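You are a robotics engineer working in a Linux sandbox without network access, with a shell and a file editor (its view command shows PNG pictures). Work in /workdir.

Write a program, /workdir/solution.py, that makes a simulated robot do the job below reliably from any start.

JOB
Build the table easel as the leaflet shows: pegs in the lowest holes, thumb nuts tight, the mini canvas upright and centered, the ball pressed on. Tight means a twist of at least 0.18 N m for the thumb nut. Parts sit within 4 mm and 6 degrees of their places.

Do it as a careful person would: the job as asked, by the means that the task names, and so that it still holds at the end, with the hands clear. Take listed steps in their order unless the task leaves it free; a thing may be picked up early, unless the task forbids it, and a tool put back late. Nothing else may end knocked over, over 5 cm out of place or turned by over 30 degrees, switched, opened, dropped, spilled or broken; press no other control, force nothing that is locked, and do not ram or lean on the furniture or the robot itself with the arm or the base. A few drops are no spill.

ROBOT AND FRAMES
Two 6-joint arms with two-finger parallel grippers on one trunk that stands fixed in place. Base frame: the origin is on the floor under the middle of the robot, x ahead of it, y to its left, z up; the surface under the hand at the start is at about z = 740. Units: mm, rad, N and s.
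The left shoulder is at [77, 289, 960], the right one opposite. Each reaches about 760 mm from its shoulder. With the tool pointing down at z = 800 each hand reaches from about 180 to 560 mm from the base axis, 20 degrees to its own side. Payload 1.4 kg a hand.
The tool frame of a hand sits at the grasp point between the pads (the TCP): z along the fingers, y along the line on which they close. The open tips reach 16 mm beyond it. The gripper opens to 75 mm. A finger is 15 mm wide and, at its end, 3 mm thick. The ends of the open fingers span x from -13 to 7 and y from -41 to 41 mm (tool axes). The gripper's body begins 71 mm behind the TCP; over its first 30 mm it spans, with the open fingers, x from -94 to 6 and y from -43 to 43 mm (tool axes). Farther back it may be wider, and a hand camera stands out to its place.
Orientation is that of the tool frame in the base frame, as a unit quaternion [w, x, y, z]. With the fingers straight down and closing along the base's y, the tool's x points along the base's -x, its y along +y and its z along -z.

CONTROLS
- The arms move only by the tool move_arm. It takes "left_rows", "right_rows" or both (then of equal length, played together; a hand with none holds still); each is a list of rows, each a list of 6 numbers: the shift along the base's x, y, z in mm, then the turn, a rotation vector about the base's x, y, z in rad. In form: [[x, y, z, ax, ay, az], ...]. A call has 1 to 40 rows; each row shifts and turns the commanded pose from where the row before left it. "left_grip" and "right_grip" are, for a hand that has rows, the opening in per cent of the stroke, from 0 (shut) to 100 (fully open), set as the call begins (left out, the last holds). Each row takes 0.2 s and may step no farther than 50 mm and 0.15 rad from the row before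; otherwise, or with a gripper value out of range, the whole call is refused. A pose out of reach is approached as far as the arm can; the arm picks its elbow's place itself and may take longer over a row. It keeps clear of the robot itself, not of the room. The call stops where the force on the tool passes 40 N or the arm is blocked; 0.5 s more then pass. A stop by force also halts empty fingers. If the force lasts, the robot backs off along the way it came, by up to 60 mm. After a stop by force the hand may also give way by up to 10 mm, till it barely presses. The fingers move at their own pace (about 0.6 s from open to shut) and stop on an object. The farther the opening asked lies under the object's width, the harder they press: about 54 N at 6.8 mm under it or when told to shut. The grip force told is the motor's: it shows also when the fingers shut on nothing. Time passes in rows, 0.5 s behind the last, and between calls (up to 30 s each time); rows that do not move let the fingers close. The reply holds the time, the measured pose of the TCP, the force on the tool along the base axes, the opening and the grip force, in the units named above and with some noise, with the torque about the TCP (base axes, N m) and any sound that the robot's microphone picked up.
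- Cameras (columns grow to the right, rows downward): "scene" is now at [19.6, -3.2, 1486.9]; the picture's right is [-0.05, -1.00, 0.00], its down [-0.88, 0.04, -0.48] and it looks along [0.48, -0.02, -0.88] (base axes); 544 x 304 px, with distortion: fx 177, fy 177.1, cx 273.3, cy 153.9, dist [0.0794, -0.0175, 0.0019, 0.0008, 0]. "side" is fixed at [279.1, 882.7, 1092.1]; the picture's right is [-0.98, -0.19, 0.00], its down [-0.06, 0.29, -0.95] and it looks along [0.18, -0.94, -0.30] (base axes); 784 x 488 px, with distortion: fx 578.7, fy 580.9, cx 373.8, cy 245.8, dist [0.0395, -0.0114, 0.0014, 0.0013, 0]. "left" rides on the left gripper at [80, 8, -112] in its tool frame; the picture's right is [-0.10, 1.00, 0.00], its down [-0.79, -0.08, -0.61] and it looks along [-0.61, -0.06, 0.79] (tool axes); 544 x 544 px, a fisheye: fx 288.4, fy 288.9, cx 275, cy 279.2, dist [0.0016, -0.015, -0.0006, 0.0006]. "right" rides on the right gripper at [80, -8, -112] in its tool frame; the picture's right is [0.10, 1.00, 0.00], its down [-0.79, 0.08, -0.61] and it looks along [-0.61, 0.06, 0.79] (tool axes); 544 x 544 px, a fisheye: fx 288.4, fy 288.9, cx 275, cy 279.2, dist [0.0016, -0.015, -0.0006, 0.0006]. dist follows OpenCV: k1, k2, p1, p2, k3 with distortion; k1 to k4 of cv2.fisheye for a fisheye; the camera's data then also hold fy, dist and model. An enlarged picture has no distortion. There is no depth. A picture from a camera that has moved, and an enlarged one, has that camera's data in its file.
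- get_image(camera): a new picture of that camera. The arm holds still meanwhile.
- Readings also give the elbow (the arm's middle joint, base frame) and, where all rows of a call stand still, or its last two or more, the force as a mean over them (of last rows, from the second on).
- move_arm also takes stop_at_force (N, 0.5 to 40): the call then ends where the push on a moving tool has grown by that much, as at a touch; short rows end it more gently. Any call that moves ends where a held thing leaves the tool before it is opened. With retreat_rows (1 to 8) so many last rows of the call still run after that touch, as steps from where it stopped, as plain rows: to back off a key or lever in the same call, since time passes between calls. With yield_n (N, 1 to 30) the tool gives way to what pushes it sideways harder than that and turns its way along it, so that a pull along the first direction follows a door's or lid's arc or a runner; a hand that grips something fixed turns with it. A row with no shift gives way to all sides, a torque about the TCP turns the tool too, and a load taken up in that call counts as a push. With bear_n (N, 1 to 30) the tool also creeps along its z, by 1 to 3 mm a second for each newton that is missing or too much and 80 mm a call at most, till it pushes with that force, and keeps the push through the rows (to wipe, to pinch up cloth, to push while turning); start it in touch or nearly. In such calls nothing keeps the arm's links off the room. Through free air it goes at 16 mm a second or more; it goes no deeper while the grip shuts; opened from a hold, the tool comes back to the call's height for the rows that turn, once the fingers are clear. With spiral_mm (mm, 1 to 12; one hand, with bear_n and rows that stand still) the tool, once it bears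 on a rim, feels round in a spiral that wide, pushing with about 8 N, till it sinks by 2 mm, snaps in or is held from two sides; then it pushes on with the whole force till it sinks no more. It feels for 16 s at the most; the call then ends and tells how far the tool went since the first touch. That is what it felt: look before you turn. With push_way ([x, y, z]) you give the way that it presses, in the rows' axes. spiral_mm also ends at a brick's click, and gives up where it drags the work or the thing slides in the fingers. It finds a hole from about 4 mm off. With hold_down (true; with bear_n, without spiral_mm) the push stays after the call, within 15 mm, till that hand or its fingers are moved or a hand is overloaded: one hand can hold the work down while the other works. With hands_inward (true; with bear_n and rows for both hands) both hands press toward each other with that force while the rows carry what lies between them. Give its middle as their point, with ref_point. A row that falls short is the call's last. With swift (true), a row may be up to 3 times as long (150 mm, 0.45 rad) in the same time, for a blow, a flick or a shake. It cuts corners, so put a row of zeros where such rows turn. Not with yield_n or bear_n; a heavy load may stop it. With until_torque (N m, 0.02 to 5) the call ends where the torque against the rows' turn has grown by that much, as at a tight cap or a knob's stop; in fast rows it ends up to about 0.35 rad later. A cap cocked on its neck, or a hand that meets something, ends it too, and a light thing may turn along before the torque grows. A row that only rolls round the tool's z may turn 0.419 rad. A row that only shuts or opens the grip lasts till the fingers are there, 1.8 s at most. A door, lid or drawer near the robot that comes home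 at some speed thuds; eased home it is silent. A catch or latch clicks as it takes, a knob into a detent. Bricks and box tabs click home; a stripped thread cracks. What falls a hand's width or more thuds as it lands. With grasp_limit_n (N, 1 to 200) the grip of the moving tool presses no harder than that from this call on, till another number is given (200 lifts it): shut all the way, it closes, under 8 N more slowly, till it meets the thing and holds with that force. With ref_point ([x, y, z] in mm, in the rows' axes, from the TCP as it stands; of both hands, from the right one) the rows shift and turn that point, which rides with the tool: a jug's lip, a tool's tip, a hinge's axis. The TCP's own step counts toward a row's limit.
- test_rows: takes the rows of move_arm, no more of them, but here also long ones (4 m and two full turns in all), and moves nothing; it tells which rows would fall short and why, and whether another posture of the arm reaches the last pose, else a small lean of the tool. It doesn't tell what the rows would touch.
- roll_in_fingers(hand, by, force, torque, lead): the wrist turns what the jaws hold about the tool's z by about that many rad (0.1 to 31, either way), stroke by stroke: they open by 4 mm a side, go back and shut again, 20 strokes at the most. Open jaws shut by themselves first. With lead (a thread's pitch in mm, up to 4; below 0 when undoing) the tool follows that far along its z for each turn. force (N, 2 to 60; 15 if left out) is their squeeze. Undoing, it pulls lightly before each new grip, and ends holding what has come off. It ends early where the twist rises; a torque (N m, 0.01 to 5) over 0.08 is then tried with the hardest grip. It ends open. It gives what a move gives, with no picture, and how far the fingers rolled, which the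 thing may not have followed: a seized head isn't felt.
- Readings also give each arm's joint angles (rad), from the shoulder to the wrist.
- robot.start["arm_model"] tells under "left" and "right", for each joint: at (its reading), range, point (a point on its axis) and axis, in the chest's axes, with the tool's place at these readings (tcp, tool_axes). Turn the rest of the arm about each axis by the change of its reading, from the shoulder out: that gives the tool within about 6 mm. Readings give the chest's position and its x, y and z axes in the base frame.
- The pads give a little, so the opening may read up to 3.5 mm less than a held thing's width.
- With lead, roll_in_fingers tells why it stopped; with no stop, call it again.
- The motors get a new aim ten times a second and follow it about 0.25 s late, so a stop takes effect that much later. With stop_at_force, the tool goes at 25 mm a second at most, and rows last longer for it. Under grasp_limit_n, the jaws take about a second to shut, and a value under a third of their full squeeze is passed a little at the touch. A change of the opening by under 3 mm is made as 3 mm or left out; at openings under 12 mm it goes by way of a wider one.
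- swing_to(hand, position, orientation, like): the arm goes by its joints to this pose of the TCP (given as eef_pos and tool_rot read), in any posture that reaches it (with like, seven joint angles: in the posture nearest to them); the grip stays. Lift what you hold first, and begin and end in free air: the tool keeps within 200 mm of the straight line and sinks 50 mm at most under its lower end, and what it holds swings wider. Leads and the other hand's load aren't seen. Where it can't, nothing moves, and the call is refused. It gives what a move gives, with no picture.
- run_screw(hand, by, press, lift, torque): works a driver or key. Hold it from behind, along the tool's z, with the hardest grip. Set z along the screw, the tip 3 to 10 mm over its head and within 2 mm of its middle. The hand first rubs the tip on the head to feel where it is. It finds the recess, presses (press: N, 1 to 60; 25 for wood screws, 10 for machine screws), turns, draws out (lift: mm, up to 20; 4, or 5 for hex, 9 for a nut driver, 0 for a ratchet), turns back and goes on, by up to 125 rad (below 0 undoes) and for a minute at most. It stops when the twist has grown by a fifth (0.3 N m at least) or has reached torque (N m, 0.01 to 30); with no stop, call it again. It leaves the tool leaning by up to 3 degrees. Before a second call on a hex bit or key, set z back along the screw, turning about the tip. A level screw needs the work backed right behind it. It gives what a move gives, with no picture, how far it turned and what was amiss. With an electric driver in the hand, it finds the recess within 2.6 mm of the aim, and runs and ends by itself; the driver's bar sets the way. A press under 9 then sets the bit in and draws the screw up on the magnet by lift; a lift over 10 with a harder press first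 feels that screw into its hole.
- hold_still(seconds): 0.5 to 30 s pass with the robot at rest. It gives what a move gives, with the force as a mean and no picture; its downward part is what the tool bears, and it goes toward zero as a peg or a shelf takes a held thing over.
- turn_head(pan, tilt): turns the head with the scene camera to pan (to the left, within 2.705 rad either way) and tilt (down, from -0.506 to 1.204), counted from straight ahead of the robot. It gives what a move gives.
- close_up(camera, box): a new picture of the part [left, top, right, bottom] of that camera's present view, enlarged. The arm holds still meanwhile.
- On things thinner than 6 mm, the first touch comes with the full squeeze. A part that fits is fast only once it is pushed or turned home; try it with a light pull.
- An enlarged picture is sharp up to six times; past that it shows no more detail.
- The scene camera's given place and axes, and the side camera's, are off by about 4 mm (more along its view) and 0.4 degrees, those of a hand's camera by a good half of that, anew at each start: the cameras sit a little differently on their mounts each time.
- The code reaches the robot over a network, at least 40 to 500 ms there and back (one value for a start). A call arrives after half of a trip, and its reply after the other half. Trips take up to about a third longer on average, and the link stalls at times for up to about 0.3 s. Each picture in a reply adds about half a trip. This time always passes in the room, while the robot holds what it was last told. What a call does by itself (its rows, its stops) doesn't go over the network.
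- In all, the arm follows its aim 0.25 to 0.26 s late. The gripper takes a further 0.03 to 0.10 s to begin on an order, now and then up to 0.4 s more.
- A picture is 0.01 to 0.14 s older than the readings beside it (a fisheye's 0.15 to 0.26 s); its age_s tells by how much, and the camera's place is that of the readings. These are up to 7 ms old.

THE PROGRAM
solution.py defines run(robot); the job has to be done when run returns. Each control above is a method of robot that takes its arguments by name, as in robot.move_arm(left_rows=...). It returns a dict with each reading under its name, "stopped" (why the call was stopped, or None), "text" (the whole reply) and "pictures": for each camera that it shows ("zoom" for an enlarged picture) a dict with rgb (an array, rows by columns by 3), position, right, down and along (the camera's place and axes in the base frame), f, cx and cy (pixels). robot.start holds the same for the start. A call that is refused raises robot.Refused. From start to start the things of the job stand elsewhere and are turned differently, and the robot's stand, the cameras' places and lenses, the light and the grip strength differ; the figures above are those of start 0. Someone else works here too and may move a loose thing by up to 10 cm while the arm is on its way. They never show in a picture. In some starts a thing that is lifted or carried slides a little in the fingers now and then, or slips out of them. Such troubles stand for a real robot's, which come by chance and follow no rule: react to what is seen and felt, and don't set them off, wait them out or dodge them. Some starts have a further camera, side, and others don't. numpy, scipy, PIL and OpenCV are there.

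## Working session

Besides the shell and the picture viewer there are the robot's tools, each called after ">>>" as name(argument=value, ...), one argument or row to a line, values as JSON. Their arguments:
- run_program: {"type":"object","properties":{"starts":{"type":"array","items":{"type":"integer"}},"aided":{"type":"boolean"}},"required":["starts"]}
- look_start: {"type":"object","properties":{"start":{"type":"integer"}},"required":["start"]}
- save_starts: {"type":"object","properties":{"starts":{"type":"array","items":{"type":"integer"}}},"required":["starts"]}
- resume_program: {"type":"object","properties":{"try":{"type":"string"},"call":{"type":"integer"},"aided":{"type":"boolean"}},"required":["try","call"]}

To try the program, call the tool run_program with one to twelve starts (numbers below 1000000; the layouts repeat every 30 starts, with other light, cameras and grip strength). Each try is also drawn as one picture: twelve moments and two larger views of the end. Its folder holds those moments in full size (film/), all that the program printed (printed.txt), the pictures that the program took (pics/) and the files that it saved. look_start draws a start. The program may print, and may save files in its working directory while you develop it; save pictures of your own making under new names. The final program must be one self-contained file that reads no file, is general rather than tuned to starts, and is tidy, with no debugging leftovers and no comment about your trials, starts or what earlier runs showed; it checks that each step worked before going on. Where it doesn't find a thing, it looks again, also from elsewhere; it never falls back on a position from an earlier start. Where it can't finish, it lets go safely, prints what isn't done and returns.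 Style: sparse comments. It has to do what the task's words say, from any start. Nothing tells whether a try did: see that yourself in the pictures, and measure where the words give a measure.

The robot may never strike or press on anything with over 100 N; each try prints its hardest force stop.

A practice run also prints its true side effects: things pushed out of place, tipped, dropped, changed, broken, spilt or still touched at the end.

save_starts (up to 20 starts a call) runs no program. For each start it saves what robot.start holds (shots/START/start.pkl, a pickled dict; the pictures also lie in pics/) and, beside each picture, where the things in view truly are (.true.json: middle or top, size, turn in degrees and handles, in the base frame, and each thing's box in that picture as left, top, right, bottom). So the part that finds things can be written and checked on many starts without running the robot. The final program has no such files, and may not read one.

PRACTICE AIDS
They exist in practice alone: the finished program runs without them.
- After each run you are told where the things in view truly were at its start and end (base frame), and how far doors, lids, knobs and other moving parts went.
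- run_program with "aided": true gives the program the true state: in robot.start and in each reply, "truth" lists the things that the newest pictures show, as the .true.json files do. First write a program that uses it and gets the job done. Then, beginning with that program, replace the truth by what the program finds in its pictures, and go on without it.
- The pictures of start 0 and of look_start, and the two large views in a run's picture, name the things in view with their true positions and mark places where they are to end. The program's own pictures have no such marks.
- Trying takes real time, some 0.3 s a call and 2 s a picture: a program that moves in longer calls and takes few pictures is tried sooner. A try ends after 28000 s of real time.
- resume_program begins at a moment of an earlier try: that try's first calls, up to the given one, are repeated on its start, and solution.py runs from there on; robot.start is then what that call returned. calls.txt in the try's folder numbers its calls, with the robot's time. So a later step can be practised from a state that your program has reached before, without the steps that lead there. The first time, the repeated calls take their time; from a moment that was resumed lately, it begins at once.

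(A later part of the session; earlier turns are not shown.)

```bash
cd /workdir && cat src/f_fit.py src/g_arm.py
```

```text
# ---------------------------------------------------------------- fitting shapes to pictures

class Node:
    """A frame hung on a parent. play (6 x k) spans its uncertain shift and turn about `pivot`, in its own axes."""

    def __init__(self, T, parent=None, shape=None, play=None, pivot=None):
        self.T, self.parent, self.shape = np.array(T, float), parent, shape
        self.loosen(play, pivot)

    def loosen(self, play=None, pivot=None):
        play = np.zeros(6) if play is None else np.asarray(play, float)
        if play.ndim == 1:
            play = np.diag(play * MM_DEG)[:, play > 0]
        self.play, self.pivot = play, np.zeros(3) if pivot is None else np.asarray(pivot, float)
        self.x = np.zeros(play.shape[1])
        return self

    def local(self):
        if not self.x.size:
            return self.T
        d = self.play @ self.x
        R = rot(d[3:])
        return self.T @ pose(d[:3] + self.pivot - R @ self.pivot, R)

    def world(self):
        return self.local() if self.parent is None else self.parent.world() @ self.local()

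    def ancestry(self):
        return [self] + ([] if self.parent is None else self.parent.ancestry())

    def put(self, T, parent=None, play=None):
        self.T, self.parent = np.array(T, float), parent
        return self.loosen(play, None if self.shape is None else self.shape.centre)


def first_hit(bodies, C, rays):
    """What rays from the camera C meet first: distance, normal (camera axes) and tint."""
    dist, normal, tint = np.full(len(rays), np.inf), np.zeros((len(rays), 3)), np.full(len(rays), GREY)
    for body in bodies:
        M = inv(body.world()) @ C
        own = rays @ M[:3, :3].T
        to = body.shape.centre - M[:3, 3]
        k = np.flatnonzero(to @ to - np.maximum(own @ to, 0) ** 2 < body.shape.radius ** 2)
        if k.size:
            d, n, t = body.shape.cast(M[:3, 3], own[k])
            closer = d < dist[k]
            k = k[closer]
            dist[k], normal[k], tint[k] = d[closer], n[closer] @ M[:3, :3], t[closer]
    return dist, normal, tint


class Trace:
    """Points on the visible edges of one body in one view, and the picture's edges near each of them."""

    def __init__(self, view, body, bodies, reach, most=420):
        self.view, self.body, self.hung_on = view, body, body.ancestry() + view.node.ancestry()
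        shape, C = body.shape, view.node.world()
        M = inv(C) @ body.world()
        a, b = shape.verts[shape.edges[:, 0]], shape.verts[shape.edges[:, 1]]
        to_eye = inv(M)[:3, 3] - (a + b) / 2
        to_eye /= norm(to_eye, axis=1, keepdims=True)
        facing = np.einsum("ijk,ik->ij", shape.sides, to_eye)
        fronts = (facing > 0).sum(1)
        live = np.where(shape.kinds == RIM, facing[:, 0] > 0.15, np.where(shape.kinds == SHARP, fronts > 0, fronts == 1))
        e = np.flatnonzero(live)
        steps = np.maximum(1, (norm(b[e] - a[e], axis=1) / 0.5).astype(int))
        part = (np.arange(steps.sum()) - np.repeat(np.cumsum(steps) - steps, steps) + 0.5) / np.repeat(steps, steps)
        e, steps = np.repeat(e, steps), np.repeat(steps, steps)
        P = a[e] + (b[e] - a[e]) * part[:, None]
        Pc = apply(M, P)
        uv = view.pixels(Pc)
        along = view.pixels(apply(M, P + (b[e] - a[e]) / steps[:, None])) - uv
        length = norm(along, axis=1)
        ok = (Pc[:, 2] > 0.35 * norm(Pc, axis=1)) & (uv > 4).all(1) & (uv < (view.w - 5, view.h - 5)).all(1)
        run = np.cumsum(length * ok)
        self.pace = max(2.5, run[-1] / most) if run.size else 2.5
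        k = np.flatnonzero(np.diff(np.floor(run / self.pace), prepend=0) > 0)
        e, P, Pc, uv, part = e[k], P[k], Pc[k], uv[k], part[k]
        along = along[k] / length[k, None]
        across = along[:, ::-1] * (-1, 1)

        depth = norm(Pc, axis=1)
        rays = np.vstack([Pc / depth[:, None], view.rays(uv - 1.2 * across), view.rays(uv + 1.2 * across)])
        dist, normal, tint = (v.reshape(3, len(P), *v.shape[1:]) for v in first_hit(bodies, C, rays))
        rim = shape.kinds[e] == RIM
        self.colour = CHROMA[tint[2]] - CHROMA[tint[1]]
        self.shade = (tint[1] == BLACK) * 1.0 - (tint[2] == BLACK)
        inward = view.pixels(apply(M, P + 0.1 * shape.sides[e, 1])) - uv
        self.shade[rim] = -np.sign((inward * across).sum(1))[rim]
        self.colour[rim] = 0
        crease = (normal[1] * normal[2]).sum(1) < 0.85
        step = np.abs(np.minimum(dist[1], 1e4) - np.minimum(dist[2], 1e4)) > 6 + 8 * depth / view.f[0]
        self.worth = np.where(rim | (tint[1] != tint[2]), 1.0, np.where(crease, 0.6, 0.3 * step))
        clear = (dist[0] > depth - 0.8) & (np.minimum(dist[1], dist[2]) > depth - 3 - 10 * depth / view.f[0])
        k = np.flatnonzero(clear & (self.worth > 0))
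        self.edge, self.part, self.P, self.uv, self.across = e[k], part[k], P[k], uv[k], across[k]
        self.colour, self.shade, self.worth = self.colour[k], self.shade[k], self.worth[k]
        self.scale = view.f[0] / depth[k]
        self.at, self.score = np.zeros((len(k), 5)), np.zeros((len(k), 5))
        if k.size:
            self._search(along[k], reach)

    def _search(self, along, reach):
        s = np.arange(-2 * int(reach + 4), 2 * int(reach + 4) + 1) * 0.5
        path = self.uv[:, None] + s[None, :, None] * self.across[:, None]
        rgb = sum(cv2.remap(self.view.smooth, (path + t * along[:, None]).astype(np.float32), None, cv2.INTER_LINEAR,
                            borderMode=cv2.BORDER_REPLICATE) for t in (-1.3, 0, 1.3)) / 3
        slope = norm(ndimage.gaussian_filter1d(rgb, 1.5, axis=1, order=1), axis=2)
        total = rgb.sum(2) + 24
        chroma = np.stack([rgb[..., 0] - rgb[..., 2], rgb[..., 0] - rgb[..., 1]], -1) / total[..., None]
        d_light = np.log(np.roll(total, -3, 1) / np.roll(total, 3, 1))
        d_chroma = np.roll(chroma, -4, 1) - np.roll(chroma, 4, 1)
        size = (self.colour ** 2).sum(1)[:, None]
        match = (d_chroma * self.colour[:, None]).sum(2) / np.maximum(size, 1e-6)
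        plain = np.where(self.shade[:, None] == 0, np.abs(d_light) / 0.2, d_light * self.shade[:, None] / 0.3)
        plain = np.clip(plain, 0, 1)
        score = np.where(size > 0.02, np.clip(2.0 * match, 0, 1) * 0.85 + 0.15 * plain * (match > -0.1), 0.8 * plain)
        left, right = np.roll(slope, 1, 1), np.roll(slope, -1, 1)
        peak = (slope > left) & (slope >= right) & (slope > 0.7) & (np.abs(s) <= reach)
        score = score * peak * np.sqrt(slope / ndimage.maximum_filter1d(slope + 1e-6, 9, axis=1))
        best = np.argsort(-score * (1 - 0.3 * np.abs(s) / reach), axis=1)[:, :5]
        fine = s + 0.25 * (left - right) / np.minimum(left - 2 * slope + right, -1e-6)
        self.at, self.score = np.take_along_axis(fine, best, 1), np.take_along_axis(score, best, 1)

    def offsets(self):
        M = inv(self.view.node.world()) @ self.body.world()
        return ((self.view.pixels(apply(M, self.P)) - self.uv) * self.across).sum(1)


class Fit:
    """Moves the loose nodes until the targets' edges lie on the edges in the views."""

    def __init__(self, views, targets, others=(), reach=6.0, rounds=3):
        bodies = list(targets) + [b for b in others if b not in targets]
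        chained = [n for b in list(targets) + [v.node for v in views] for n in b.ancestry()]
        self.nodes = [n for n in dict.fromkeys(chained) if n.x.size]
        self.cuts = np.cumsum([0] + [n.x.size for n in self.nodes])
        self.cov = np.eye(self.cuts[-1])
        for i in range(rounds):
            self.traces = []
            for v in views:
                for b in targets:
                    far = norm(apply(b.world(), b.shape.centre) - v.node.world()[:3, 3])
                    span = float(np.clip(reach * 0.35 ** i * v.f[0] / far, 3, 60))
                    t = Trace(v, b, bodies, span)
                    t.span = span
                    if len(t.P):
                        self.traces.append(t)
            if self.traces:
                self._solve(i == 0)

    def _put(self, x):
        for n, a, b in zip(self.nodes, self.cuts, self.cuts[1:]):
            n.x = x[a:b].copy()

    def _solve(self, wide):
        def stack(f):
            return np.concatenate([f(t) for t in self.traces])

        x0 = np.concatenate([np.zeros(0)] + [n.x for n in self.nodes])
        at, score, worth = stack(lambda t: t.at), stack(lambda t: t.score), stack(lambda t: t.worth)
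        span = stack(lambda t: np.full(len(t.P), t.span))
        floor = stack(lambda t: np.maximum(0.6, 0.14 * t.scale))
        weight = worth * stack(lambda t: np.minimum(1.0, t.pace / t.scale / 3) * 0.5)
        J = np.zeros((len(at), len(x0)))
        for node, first in zip(self.nodes, self.cuts):
            for i in range(node.x.size):
                node.x[i] += 1e-3
                J[:, first + i] = stack(lambda t: t.offsets() * 1e3 if node in t.hung_on else np.zeros(len(t.P)))
                node.x[i] -= 1e-3

        def agreement(d, sigma):
            r = at - (J @ d)[:, None]
            return r, score * np.exp(-0.5 * (r / sigma[:, None]) ** 2)

        def settle(d, spreads):
            H = np.eye(len(x0))
            for spread in spreads:
                sigma = np.maximum(span * spread, floor)
                r, p = agreement(d, sigma)
                p = p / (p.sum(1, keepdims=True) + 0.15) * (weight / sigma ** 2)[:, None]
                H = (J.T * p.sum(1)) @ J + np.eye(len(x0))
                d = d + np.linalg.solve(H, J.T @ (p * r).sum(1) - x0 - d)
            merit = 2 * weight @ agreement(d, 1.5 * floor)[1].max(1, initial=0) - 0.5 * (x0 + d) @ (x0 + d)
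            return merit, d, H

        tries = [settle(np.zeros(len(x0)), np.geomspace(top, 0.02, 14)) for top in (0.6, 0.3, 0.12)]
        if wide and len(x0):
            rng = np.random.default_rng(0)
            seeds = rng.normal(size=(200, len(x0))) * rng.uniform(0.3, 1.5, (200, 1))
            seeds /= np.maximum(1, np.sqrt(((seeds @ J.T / span) ** 2).mean(1)) / 0.6)[:, None]
            rank = [weight @ agreement(d, np.maximum(0.15 * span, floor))[1].max(1) for d in seeds]
            tries += [settle(seeds[i], np.geomspace(0.2, 0.02, 12)) for i in np.argsort(rank)[-8:]]
        _, d, H = max(tries, key=lambda t: t[0])
        self._put(x0 + d)
        self.cov = np.linalg.inv(H)
        hit, i = agreement(d, 1.8 * floor)[1].max(1, initial=0), 0
        for t in self.traces:
            t.hit, i = hit[i:i + len(t.P)], i + len(t.P)

    def quality(self, body, longest=np.inf):
        """The share of a body's expected edges, up to some length, that were found."""
        found = expected = 0.0
        for t in self.traces:
            if t.body is body:
                ends = body.shape.verts[body.shape.edges[t.edge]]
                w = t.worth ** 2 * t.pace * (norm(ends[:, 0] - ends[:, 1], axis=1) < longest)
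                found, expected = found + w @ np.minimum(t.hit / 0.6, 1), expected + w.sum()
        return found / (expected + 8)

    def likeness(self, body):
        """A quality that gives holes and ends more say, to tell a part from its mirror image."""
        return self.quality(body) + 0.5 * self.quality(body, 26)

    def own_cov(self, node):
        a = self.cuts[self.nodes.index(node)]
        return self.cov[a:a + node.x.size, a:a + node.x.size]

    def keep(self, node):
        """Makes the fitted pose, and what is left of its uncertainty, the node's new starting point."""
        play = node.play @ np.linalg.cholesky(self.own_cov(node))
        node.T = node.local()
        node.loosen(play, node.pivot)

    def spread(self, f):
        """The covariance of a vector function of the nodes' poses."""
        x0 = np.concatenate([np.zeros(0)] + [n.x for n in self.nodes])
        f0, G = f(), []
        for i in range(len(x0)):
            self._put(x0 + 1e-3 * np.eye(len(x0))[i])
            G.append((f() - f0) * 1e3)
        self._put(x0)
        G = np.array(G).reshape(len(x0), len(f0))
        return G.T @ self.cov @ G


# ---------------------------------------------------------------- an arm and the errors of its readings

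# Shift and turn of the arm's foot and of its tool, joint offsets, and joint sag per N m.
ERROR_MEAN = np.r_[np.zeros(18), np.array([0, 0.03, 0.02, 0.33, 1.1, 0]) * DEG]
ERROR_SPREAD = np.r_[(12, 6, 6, 1, 1.5, 1.5) * MM_DEG, (1.3, 1.3, 1.3, 0.3, 0.3, 1) * MM_DEG,
                     np.array([1.3, 1, 0.7, 4.5, 1.3, 1.3, 0, 0.03, 0.04, 0.12, 0.25, 0]) * DEG]
SCATTER = np.diag(((0.6, 0.6, 0.6, 0.12, 0.12, 0.15) * MM_DEG) ** 2)
BACKLASH = 0.11 * DEG
LINK_WEIGHTS = np.array([14.4, 9.6, 4.6, 3.9, 6.9])
PARKED = np.array([-0.7, 0, 1.5, 1.4, 1.57, 0])
STILL = [0.0] * 6
OCTAHEDRON = np.vstack([np.eye(3), -np.eye(3)])


def weight_torques(hand, q):
    P, A, T = chain(hand, q)
    centres = np.concatenate([(P[..., 1:4, :] + P[..., 2:5, :]) / 2, P[..., 4:5, :], apply(T, [(-40, 0, -80)])], -2)
    carried = np.triu(np.ones((6, 5)), -1) * LINK_WEIGHTS
    lever = (carried @ centres - carried.sum(1)[:, None] * P) / 1000
    return lever[..., 0] * A[..., 1] - lever[..., 1] * A[..., 0]


class Arm:
    """Moves one arm in true coordinates; its error model is learnt from what its camera sees."""

    def __init__(self, robot, hand):
        self.robot, self.hand = robot, hand
        self.x, self.cov, self.sightings = np.zeros(24), np.eye(24), []
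        self.foot, self.tip, self.offset, self.sag = self._unpack(self.x)
        self.bias, self.bias_at, self.slack, self.q_read = np.zeros(6), np.zeros(6), 0.0, None
        self.tool, self.held = Node(np.eye(4)), None
        self.fingers, self.body = Node(np.eye(4), self.tool), Node(np.eye(4), self.tool, HAND_BODY)
        self.take(robot.start)
        self.aim, self.aim_votes = self.read, 5
        self.full_view = View(robot.start["pictures"][hand])
        self.lens = Node(inv(self.read) @ self.full_view.T, self.tool, play=[2, 2, 3.3, 0.25, 0.25, 0.25])
        self.full_view.node = self.lens

    def _unpack(self, x):
        p, root = ERROR_MEAN + ERROR_SPREAD * x, shift(60, 300 * SIDE[self.hand], 960)
        return root @ pose(p[:3], rot(p[3:6])) @ inv(root), pose(p[6:9], rot(p[9:12])), p[12:18], p[18:]

    def model(self, q_read, x):
        foot, tip, offset, sag = self._unpack(x)
        return foot @ chain(self.hand, q_read + offset + sag * weight_torques(self.hand, q_read))[2] @ tip

    def slopes(self, q_read):
        T = self.model(q_read, self.x)
        return np.stack([gap_between(T, self.model(q_read, self.x + 1e-3 * e)) * 1e3 for e in np.eye(24)], -1)

    def links(self, q):
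        P, A, T = chain(self.hand, q)
        return apply(self.foot, P), A @ self.foot[:3, :3].T, self.foot @ T @ self.tip

    def joints(self, T):
        """True joint angles for true tool poses, and the room left to the limits."""
        return joints_for(self.hand, inv(self.foot) @ T @ inv(self.tip), self.offset)

    def _bias(self, q):
        return self.bias * math.exp(-((q - self.bias_at) ** 2).sum() / 0.5)

    def _locate(self):
        self.q = self.q_read + self.offset + self.sag * weight_torques(self.hand, self.q_read)
        self.q[0] += self.slack
        self.T = stepped(self.links(self.q)[2], self._bias(self.q))
        self.tool.put(self.T)

    def take(self, reply):
        self.read = from_reading(reply[self.hand + "_eef_pos"], reply[self.hand + "_tool_rot"])
        q = joints_for(self.hand, self.read)[0]
        if self.q_read is not None:
            self.slack = float(np.clip(self.slack - (q[0] - self.q_read[0]), -BACKLASH, BACKLASH))
        self.q_read = q
        self._locate()
        self.gap = reply[self.hand + "_finger_gap"]
        self.stopped = reply["stopped"] or ("out of reach" if "out of reach" in reply["text"] else None)
        self.force = np.array(reply.get(self.hand + "_mean force", reply[self.hand + "_wrist_force"]))
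        self.fingers.shape = finger_shape(self.gap)
        return reply

    def snap(self, points=None):
        """A picture from the hand, enlarged around the given points; the tool is left loose for fitting."""
        box = points is not None and self.full_view.box_around(apply(inv(self.lens.world()), points))
        if box:
            view = View(self.robot.close_up(camera=self.hand, box=box)["pictures"]["zoom"])
        else:
            view = View(self.robot.get_image(camera=self.hand)["pictures"][self.hand])
        view.node = self.lens
        self.loosen()
        return view

    def loosen(self):
        J, own = self.slopes(self._q_taut()), np.kron(np.eye(2), self.T[:3, :3].T)
        self.tool.put(self.T, play=own @ np.linalg.cholesky(J @ self.cov @ J.T + 2 * SCATTER))

    def _q_taut(self):
        return self.q_read + self.slack * np.eye(6)[0]

    def learn(self, fit, lasting=True):
        """Takes over the tool pose found by a fit, and refines the error model with it."""
        T, tool = self.tool.world(), self.tool
        if lasting:
            inverse = np.linalg.inv(fit.own_cov(tool))
            spread = np.linalg.inv(inverse - 0.98 * np.eye(6))
            play = np.kron(np.eye(2), tool.T[:3, :3]) @ tool.play
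            weight = np.linalg.inv(np.linalg.cholesky(play @ spread @ play.T + SCATTER))
            self.sightings.append((self._q_taut(), stepped(tool.T, play @ spread @ inverse @ tool.x), weight))
            self._refit()
        self.bias = np.zeros(6)
        self._locate()
        self.bias, self.bias_at = gap_between(self.T, T), self.q
        self._locate()

    def _refit(self):
        q, seen, weight = (np.array(v) for v in zip(*self.sightings))
        for _ in range(3):
            r = (weight @ gap_between(self.model(q, self.x), seen)[..., None])[..., 0]
            trust = 1 / np.sqrt(1 + (r ** 2).sum(1) / 30)
            trust[-1] = max(trust[-1], len(q) < 4)
            J, r = (weight @ self.slopes(q) * trust[:, None, None]).reshape(-1, 24), (r * trust[:, None]).ravel()
            self.cov = np.linalg.inv(J.T @ J + np.eye(24))
            self.x = self.x + self.cov @ (J.T @ r - self.x)
        self.foot, self.tip, self.offset, self.sag = self._unpack(self.x)

    def _rows(self, qs):
        q_read = qs - self.offset - self.sag * weight_torques(self.hand, qs - self.offset)
        slack, last = self.slack, self.q[0]
        for q, row in zip(qs, q_read):
            slack, last = float(np.clip(slack - 2 * (q[0] - last), -BACKLASH, BACKLASH)), q[0]
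            row[0] -= slack
        poses = np.concatenate([self.aim[None], chain(self.hand, q_read)[2]])
        rows = []
        for d in gap_between(poses[:-1], poses[1:]):
            n = int(max(norm(d[:3]) / 45, norm(d[3:]) / 0.14)) + 1
            rows += [list(d / n)] * n
        return rows

    def play(self, rows, gap=None, trust=0.15, pushing=None, **options):
        """Runs rows and tracks where the command brings the arm to rest.

        trust is the weight of the last reading, which tells nothing along a direction of pushing.
        """
        if gap is not None:
            options[self.hand + "_grip"] = float(np.clip(gap / 0.75, 0, 100))
        for i in range(0, len(rows), 40):
            reply = self.take(self.robot.move_arm(**{self.hand + "_rows": rows[i:i + 40]}, **options))
            if self.stopped or "bear_n" in options:
                self.lose_aim()
                return reply
            for row in rows[i:i + 40]:
                self.aim = stepped(self.aim, np.array(row))
        if trust and np.any(rows):
            self.aim_votes += 1
            d = gap_between(self.aim, self.read)
            if pushing is not None:
                d[:3] -= (d[:3] @ pushing) * pushing
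            self.aim = stepped(self.aim, d * max(trust, 1 / self.aim_votes))
        return reply

    def lose_aim(self):
        self.aim, self.aim_votes = self.read, 0

    def follow(self, corners, gap=None):
        qs, last = [], self.q
        for q in corners:
            n = int(np.abs(q - last).max() / 0.07) + 2
            ease = np.linspace(0, 1, n + 1)[1:]
            qs += [last + (q - last) * (0.5 * t + 0.5 * t * t * (3 - 2 * t)) for t in ease] + [q]
            last = q
        return self.play(self._rows(np.array(qs)) + [STILL], gap)

    def trace(self, poses, rest=2, wait=0, **options):
        """Moves through true tool poses, with rows of standing still before and after."""
        poses = np.array([stepped(P, -self._bias(q)) for P, q in zip(poses, self.joints(poses)[0])])
        return self.play([STILL] * wait + self._rows(self.joints(poses)[0]) + [STILL] * rest, **options)

    def slide(self, T, step=12.0, rest=2, **options):
        d = gap_between(self.T, T)
        return self.trace(line(self.T, T, int(max(norm(d[:3]), 300 * norm(d[3:])) / step) + 1)[1:], rest, **options)

    def set_gap(self, gap, **options):
        return self.play([STILL] * 4, gap, **options)
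```

```bash
cd /workdir && cat src/h_plan.py src/i_grips.py src/j_bench.py
```

```text
# ---------------------------------------------------------------- room to move

FAR = 45.0
PLATFORM = Node(np.eye(4), shape=Shape(BLACK).box((-100, 170), (-440, 440), (790, 860))
                .box((-80, 40), (-50, 50), (860, 1600)).done())
LIMB_RADII = np.r_[np.full(6, 55.0), np.linspace(52, 42, 7), 38, 38]
BULK_POINTS = np.array([(-44, 0, -130), (-44, 0, -70), (-10, 0, -15), (88, 0, -117), (35, 0, -122)], float)
BULK_RADII = np.array([45.0, 72, 52, 26, 22])


def limb_balls(arm, P, A):
    upper, fore = np.linspace(0, 1, 7)[:6, None], np.linspace(0, 1, 7)[:, None]
    return np.concatenate([P[:, 1:2] * (1 - upper) + P[:, 2:3] * upper, P[:, 2:3] * (1 - fore) + P[:, 3:4] * fore,
                           P[:, 4:5], P[:, 4:5] + 60 * SIDE[arm.hand] * A[:, 4:5]], 1)


def ball_gaps(a, ra, b, rb):
    return (norm(a[:, :, None] - b[:, None], axis=-1) - ra[:, None] - rb).min((1, 2))


def cloud_gaps(points, radii, T, bodies):
    """The least distance between the bodies and a cloud of balls carried along the poses T."""
    best, middle = np.full(len(T), FAR), (points.min(0) + points.max(0)) / 2
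    size, centres = (norm(points - middle, axis=1) + radii).max(), apply(T, [middle])[:, 0]
    for body in bodies:
        back, shape = inv(body.world()), body.shape
        c = apply(back, centres)
        near = np.flatnonzero(norm(np.maximum(0, np.maximum(shape.low - c, c - shape.high)), axis=1) < size + FAR)
        if near.size:
            own = apply(back @ T[near], points)
            boxed = np.maximum(shape.low - own, own - shape.high)
            boxed = np.maximum(np.maximum(boxed[..., 0], boxed[..., 1]), boxed[..., 2]) - radii
            i, j = np.nonzero(boxed < FAR)
            if i.size:
                exact = np.maximum(shape.distance(own[i, j]) - radii[j], boxed[i, j])
                np.minimum.at(best, near[i], exact)
    return best


def table_gaps(points, radii, T):
    return (T[:, 2, :3] @ points.T - radii).min(1) + T[:, 2, 3] - TABLE


def hand_gaps(T, gap, bodies, tip_grace=0.0):
    points = HAND_POINTS + np.outer(HAND_SLIDE * gap, EY)
    best = cloud_gaps(points, HAND_RADII, T, bodies)
    return np.minimum(best, table_gaps(points, HAND_RADII - tip_grace * (points[:, 2] > -12), T))


def part_gaps(kind, T, bodies, table=True):
    points = CLOUDS[kind]
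    best = cloud_gaps(points, np.zeros(len(points)), T, bodies)
    return np.minimum(best, table_gaps(points, 0, T)) if table else best


class Space:
    """What one arm has to keep clear of, as it is now or with the given opening and load."""

    def __init__(self, arm, other, bodies, gap, load=None, other_q=None):
        self.arm, self.gap, self.load = arm, gap, load
        self.bodies = [b for b in bodies if b is not arm.held] + [PLATFORM]
        self.other = None
        if other is not None:
            P, A, T = other.links(other.q[None] if other_q is None else other_q)
            self.other = np.concatenate([limb_balls(other, P, A), apply(T, BULK_POINTS)], 1).reshape(1, -1, 3)
            self.other_radii = np.tile(np.r_[LIMB_RADII, BULK_RADII], len(T)) + 15

    def limbs(self, q):
        P, A, T = self.arm.links(q)
        balls, bulk = limb_balls(self.arm, P, A), apply(T, BULK_POINTS)
        best = np.minimum((balls[..., 2] - LIMB_RADII).min(1) - TABLE,
                          ball_gaps(bulk, BULK_RADII, balls[:, :10], LIMB_RADII[:10]))
        for body in self.bodies:
            own = apply(inv(body.world()), balls[:, 3:])
            boxed = norm(np.maximum(0, np.maximum(body.shape.low - own, own - body.shape.high)), axis=-1)
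            if (boxed - LIMB_RADII[3:]).min() < FAR:
                exact = np.maximum(body.shape.distance(own.reshape(-1, 3)).reshape(boxed.shape), boxed)
                best = np.minimum(best, (exact - LIMB_RADII[3:]).min(1))
        if self.other is not None:
            best = np.minimum(best, ball_gaps(np.concatenate([balls, bulk], 1), np.r_[LIMB_RADII, BULK_RADII],
                                              self.other, self.other_radii))
        if self.load is not None:
            points = apply(T @ self.load[1], CLOUDS[self.load[0]][::6])
            best = np.minimum(best, ball_gaps(points, np.zeros(points.shape[1]), balls[:, :13], LIMB_RADII[:13]))
            if self.other is not None:
                best = np.minimum(best, ball_gaps(points, np.zeros(points.shape[1]), self.other, self.other_radii))
        return best

    def gaps(self, q):
        T = self.arm.links(q)[2]
        best = np.minimum(self.limbs(q), hand_gaps(T, self.gap, self.bodies))
        if self.load is not None:
            best = np.minimum(best, part_gaps(self.load[0], T @ self.load[1], self.bodies))
        return best

    def route(self, goal, margin=25.0, effort=400):
        """Corners of a joint path to the goal; the margin shrinks only near its two ends."""
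        ends = np.array([self.arm.q, goal])
        spare = self.gaps(ends) - 1.5

        def free(a, b):
            q = a + (b - a) * np.linspace(0, 1, int(np.abs(b - a).max() / 0.03) + 2)[1:, None]
            need = np.minimum(margin, (spare + 70 * norm(q[:, None] - ends, axis=-1)).min(1))
            return all((self.gaps(q[k::4]) >= need[k::4]).all() for k in (2, 0, 1, 3) if k < len(q))

        if free(*ends):
            return [goal]
        rng = np.random.default_rng(0)
        low, high = Q_LOW + self.arm.offset + 0.08, Q_HIGH + self.arm.offset - 0.08
        low[2] = 0.55
        trees = [[(ends[0], None)], [(ends[1], None)]]
        for i in range(effort):
            side = i % 2
            aim = ends[0] + rng.uniform() * (goal - ends[0]) + rng.normal(size=6) * rng.uniform(0.15, 0.9)
            aim[1] -= 0.25 * rng.uniform()
            aim = np.clip(aim, low, high)
            twig = min(trees[side], key=lambda t: norm(t[0] - aim))
            aim = twig[0] + (aim - twig[0]) * min(1.0, rng.uniform(0.3, 1.5) / norm(aim - twig[0]))
            if not free(twig[0], aim):
                continue
            trees[side].append((aim, twig))
            meet = min(trees[1 - side], key=lambda t: norm(t[0] - aim))
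            if free(aim, meet[0]):
                halves = [[], []]
                for half, twig in ((halves[side], trees[side][-1]), (halves[1 - side], meet)):
                    while twig is not None:
                        half.append(twig[0])
                        twig = twig[1]
                corners, path = halves[0][::-1] + halves[1], [0]
                while path[-1] < len(corners) - 1:
                    at = path[-1]
                    path.append(next(j for j in range(len(corners) - 1, at, -1)
                                     if j == at + 1 or free(corners[at], corners[j])))
                return [corners[j] for j in path[1:]]
        return None


# ---------------------------------------------------------------- where parts are held and where they go

PAD = 8.0
ALL_ROUND = [rot(EZ * a) @ EY for a in np.arange(12) * math.pi / 12]

# Pad point, closing direction, width and dislike, all in the part's own axes.
GRIPS = {
    "base": [(apply(BEAM, (x, 0, -9)), BEAM[:3, 1], 34, abs(x) / 30) for x in (-35, 0, 35)]
    + [((k * 94, 15, 13), EX, 22, 4) for k in (-1, 1)] + [((0, 68.5, 12), EY, 22, 4)],
    "upright": [((0, 0, z), y, 16, (z - 72) / 60) for z in (72, 95, 125) for y in (EX, EY)],
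    "peg": [((0, 0, z), y, 14, 0) for z in (3, 6.5) for y in ALL_ROUND[::2]] + [((0, 0, 19), EZ, 38, 3)],
    "ledge": [((x, 0, 12), EY, 56, (x / 36) ** 2) for x in (-90, -44, 0, 44, 90)]
    + [((x, 15, 10), EZ, 20, 2) for x in (-40, 0, 40)],
    "rail": [((x, 0, 8), y, w, abs(x) / 30) for x in (-55, -25, 0, 25, 55) for y, w in ((EY, 29), (EZ, 16))],
    "nut": [((0, 0, 11), y, 26, 0) for y in ALL_ROUND] + [((0, 0, 7), EZ, 14, 2)],
    "mast": [((0, 0, z), y, w, abs(z - 128) / 60) for z in (128, 185, 210) for y, w in ((EX, 22), (EY, 12))],
    "canvas": [((x, 0, 133), EY, 18, abs(x) / 35) for x in (-80, -55, -33, 0, 33, 55, 80)],
    "clamp": [((0, y, 19), EX, 50, (y / 24) ** 2) for y in (-23, -12, 0, 12, 23)]
    + [((x, 0, 19), EY, 58, 1 + abs(x) / 18) for x in (-18, 0, 18)] + [((0, -12, 17), EZ, 20, 2)],
    "ball": [((0, 0, 11), y, 26, 0) for y in ALL_ROUND],
}


def grips_for(thing, rough):
    """Tool poses in the part's axes as the fingers come in and once they are shut, with widths and dislikes."""
    T = thing.world()
    down, found = -T[2, :3], []
    skews, pitches = [(0, 0)], np.arange(-8, 9) * 7.5
    if rough:
        pitches = np.r_[pitches, np.outer((-1, 1), (41, 47.5, 50, 55)).ravel()]
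        skews += [(k * a, 0) for k in (-1, 1) for a in (12, 24, 32, 40)[:4 if thing.kind == "canvas" else 2]]
        skews += [(0, k * 22) for k in (-1, 1) if thing.kind != "canvas"]
    for point, y, width, dislike in GRIPS[thing.kind]:
        if abs(down @ y) > 0.3:
            continue
        z = unit(down - (down @ y) * np.asarray(y))
        for pitch in pitches * DEG:
            for k in (-1, 1):
                shut = frame(point, rot(np.asarray(y) * pitch) @ z, k * np.asarray(y))
                for lean, twist in skews:
                    skew = pose(R=rot(np.cross(y, z) * lean * DEG) @ rot(z * twist * DEG))
                    coming = shift(*point) @ skew @ inv(shift(*point)) @ shut
                    found.append((coming, shut, width, dislike + abs(pitch) + (abs(lean) + abs(twist)) / 5))
    if not found:
        raise Trouble(f"the {thing.kind} lies so that it can't be taken")
    coming, shut, width, dislike = (np.array(v) for v in zip(*found))
    tips = [(x, y, PAD) for x in (-6, 6) for y in (-1, 1)] * np.c_[np.ones(len(width)), width / 2 + 6,
                                                                   np.ones(len(width))][:, None]
    lowest = apply(T @ coming, tips)[..., 2].min(1) - TABLE
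    back = np.maximum(0, 2 - lowest) / np.maximum(-(T @ coming)[:, 2, 2], 0.1)
    for G in (coming, shut):
        G[:, :3, 3] -= G[:, :3, 2] * (PAD + back[:, None])
    rest = HAND_POINTS[:, 2] < -12
    ok = (back < 9) & (table_gaps(HAND_POINTS[rest], HAND_RADII[rest], T @ coming) > 3)
    return coming[ok], shut[ok], width[ok], (dislike + back / 4)[ok]


CAPTURE = dict(upright=1.7, peg=1.3, ledge=2, rail=1.1, nut=1, mast=2.5, canvas=1.6, clamp=2, ball=1.2)


class Seat:
    """A part's place on the easel: its equivalent poses in the beam's axes, and the straight way in.

    mouths are the distances from the seat at which its leading point (beam axes, when seated) enters something;
    play is how loosely it sits, about that point.
    """

    def __init__(self, kind, T, turns, lead, mouths, play, travel=None, out=EZ, side=0):
        self.kind, self.lead, self.mouths, self.play = kind, np.array(lead, float), mouths, play
        self.travel, self.out, self.side, self.capture = travel or mouths[0], out, side, CAPTURE[kind]
        self.span = 110 if kind in ("ledge", "rail", "canvas") else 0
        self.poses = np.array([T @ turn(EZ, 2 * math.pi * i / turns) for i in range(turns)])
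        stops = np.linspace(0, self.travel + 8, max(4, int(self.travel / 22) + 1))
        self.ways = np.stack([moved(self.poses, out * s) for s in stops], 1)


def easel_seats():
    hole, shoulder, stud, dowel = (z - SOCKET_DEPTH for z in (42, 148.4, 176, 256))
    ledge, rail_top, foot = hole + 7, shoulder + 16, -SOCKET_DEPTH
    sides = list(enumerate((-SOCKET_X, SOCKET_X)))
    return ([Seat("upright", shift(x, 0, foot), 2, (x, 0, foot), [SOCKET_DEPTH], (0.15, 0.15, 0.4, 0.7, 0.7, 1), side=i)
             for i, x in sides]
            + [Seat("peg", shift(x, -21.2, hole) @ turn(EX, -math.pi / 2), 36, (x, 16.8, hole), [24.8],
                    (0.3, 0.3, 1.5, 1.5, 1.5, 0), out=-EY, side=i) for i, x in sides]
            + [Seat("ledge", shift(0, -LEDGE_HOLES, ledge), 1, (0, 0, ledge), [shoulder - ledge],
                    (0.7, 0.7, 0.7, 2.5, 0.4, 0.5), stud - ledge),
               Seat("rail", shift(0, 0, shoulder), 2, (0, 0, shoulder), [stud - shoulder], (1.2, 1.5, 0.4, 1, 0.3, 0.7))]
            + [Seat("nut", shift(x, 0, rail_top), 24, (x, 0, rail_top), [stud - rail_top], (1, 1.5, 1.5, 1, 1, 0), side=i)
               for i, x in sides]
            + [Seat("mast", shift(0, 0, foot), 2, (0, 0, foot), [z - foot for z in (rail_top, ledge + 20, 0)],
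                    (0.2, 0.2, 0.5, 0.6, 0.5, 0.8)),
               Seat("canvas", shift(0, -24.5, ledge + 12), 1, (0, -24.5, ledge + 12), [8], (2, 1.5, 0.6, 2, 0.3, 0.7)),
               Seat("clamp", shift(0, -CLAMP_HOLE, ledge + 155), 1, (0, 0, ledge + 162), [dowel - 8.5 - ledge - 162, 7],
                    (1.5, 2, 1.5, 2, 1, 2), dowel - ledge - 155),
               Seat("ball", shift(0, 0, dowel - 8.5), 24, (0, 0, dowel - 8.5), [8.5], (1.5, 2, 1.5, 0, 0, 0))])


SEATS = easel_seats()


# ---------------------------------------------------------------- the workbench as the robot knows it

class Trouble(Exception):
    pass


def lying_play(T, across, angle):
    """Play of a thing that can only slide and spin on the table."""
    return np.kron(np.eye(2), T[:3, :3].T)[:, [0, 1, 5]] * (across, across, angle * DEG)


def new_thing(kind, T, across=3.0, angle=2.0):
    thing = Node(T, shape=SHAPES[kind]).put(T, play=lying_play(T, across, angle))
    thing.kind, thing.doubted, thing.taken_from = kind, False, T
    return thing


def middle(thing):
    return apply(thing.world(), thing.shape.centre)


class Bench:
    def __init__(self, robot):
        self.robot, self.things, self.fixtures, self.reserved, self.failed_grips = robot, [], [], [], []
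        self.edge = self.ends = self.head = self.tiles = self.overview_views = self.holder_home = None
        self.arms = [Arm(robot, hand) for hand in SIDE]
        self.rng = np.random.default_rng(1)

    def of_kind(self, kind):
        return [t for t in self.things if t.kind == kind]

    def base(self):
        return self.of_kind("base")[0]

    def other(self, arm):
        return self.arms[1 - self.arms.index(arm)]

    def space(self, arm, gap=None):
        load = None if arm.held is None else (arm.held.kind, arm.held.local())
        return Space(arm, self.other(arm), self.things + self.fixtures, arm.gap if gap is None else gap, load)

    def go(self, arm, q, gap=None, margins=(25, 12, 5)):
        space = self.space(arm, None if gap is None else max(gap, arm.gap))
        for margin in margins:
            corners = space.route(q, margin)
            if corners:
                arm.follow(corners, gap)
                if arm.stopped:
                    raise Trouble(f"the {arm.hand} arm was stopped: {arm.stopped}")
                return
        raise Trouble(f"no free way for the {arm.hand} arm")

    def park(self, arm):
        if np.abs(arm.q - PARKED - arm.offset).max() > 0.1:
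            self.go(arm, PARKED + arm.offset)

    def hands(self):
        return [part for arm in self.arms for part in (arm.fingers, arm.body)]

    def fit(self, arm, views, targets, reach, rounds=3):
        return Fit(views, targets, self.things + self.hands(), reach, rounds)

    def in_sight(self, view, things):
        seen = apply(inv(view.node.world()), [middle(t) for t in things])
        return [t for t, p in zip(things, seen) if p[2] > 0.62 * norm(p) and norm(p) < 550]

    def aim_camera(self, arm):
        """Finds how the camera sits on its mount from where the fingers show."""
        view = arm.full_view
        for _ in range(3):
            fit = Fit([view], [arm.fingers], reach=11, rounds=4)
            if fit.quality(arm.fingers) > 0.7:
                fit.keep(arm.lens)
                break
            arm.lens.x[:] = 0
            arm.follow([PARKED + self.rng.uniform(-0.4, 0.4) * np.eye(6)[5]])
            view = arm.snap()
            arm.tool.loosen()
        arm.lens.loosen()

    def viewpoints(self, arm, point, count, near, far, rise=1.0):
        """Random joint angles from which the hand's camera sees the point."""
        rng = self.rng
        away = np.c_[rng.normal(size=(count, 2)), np.full(count, rise)]
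        away /= norm(away, axis=1, keepdims=True)
        angles = np.c_[np.arctan2(-away[:, 1], -away[:, 0]), np.arccos(-away[:, 2]), rng.uniform(0, 7, count)]
        aside = np.c_[-rng.uniform(0.25, 0.6, count), rng.uniform(-0.4, 0.4, count)]
        C = np.tile(np.eye(4), (count, 1, 1))
        C[:, :3, :3] = (Rotation.from_euler("ZYZ", angles) * Rotation.from_euler("XY", aside)).as_matrix()
        C[:, :3, 3] = point + away * rng.uniform(near, far, (count, 1))
        q, room = arm.joints(C @ inv(arm.lens.T))
        return q[room > 0.15]

    def calibrate(self, arm):
        """Learns the arm's errors by looking at the larger parts from the most telling postures."""
        base = self.of_kind("base")[0]
        marks = [t for t in self.things if t.kind in ("base", "ledge", "rail", "mast", "upright")]
        good = 0
        for _ in range(20):
            mark = base if good < 5 else min(marks, key=lambda t: self.rng.uniform(0, 250) - SIDE[arm.hand] * middle(t)[1])
            q = self.viewpoints(arm, middle(mark), 500, 220, 380)[:60]
            q = q[self.space(arm).gaps(q) >= FAR] if len(q) else q
            if not len(q):
                continue
            J = arm.slopes(q) / (np.sqrt(np.diag(SCATTER)))[:, None]
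            gain = np.linalg.slogdet(np.eye(6) + J @ arm.cov @ np.swapaxes(J, 1, 2))[1]
            self.go(arm, q[np.argmax(gain - 0.6 * np.abs(q - arm.q).max(1))], margins=(FAR - 1, 30))
            view = arm.snap()
            doubt = 4 * math.sqrt(np.trace(arm.tool.play[:3] @ arm.tool.play[:3].T)) + 3
            self.fit(arm, [view], [mark], min(45, 1.5 * doubt), 2)
            seen = self.in_sight(view, self.things)
            fit = self.fit(arm, [view], seen, 7)
            log("calibrate", arm.hand, mark.kind, round(doubt, 1), [(t.kind, round(float(fit.quality(t)), 2)) for t in seen],
                arm.tool.play @ arm.tool.x / MM_DEG)
            if fit.quality(mark) > 0.6:
                for t in seen:
                    if t.x.size and fit.quality(t) > 0.6:
                        fit.keep(t)
                arm.learn(fit)
                good += 1
            for t in seen:
                t.x[:] = 0
            if good == 8:
                return
        if good < 3:
            raise Trouble(f"the {arm.hand} hand's camera can't make out the parts")
```

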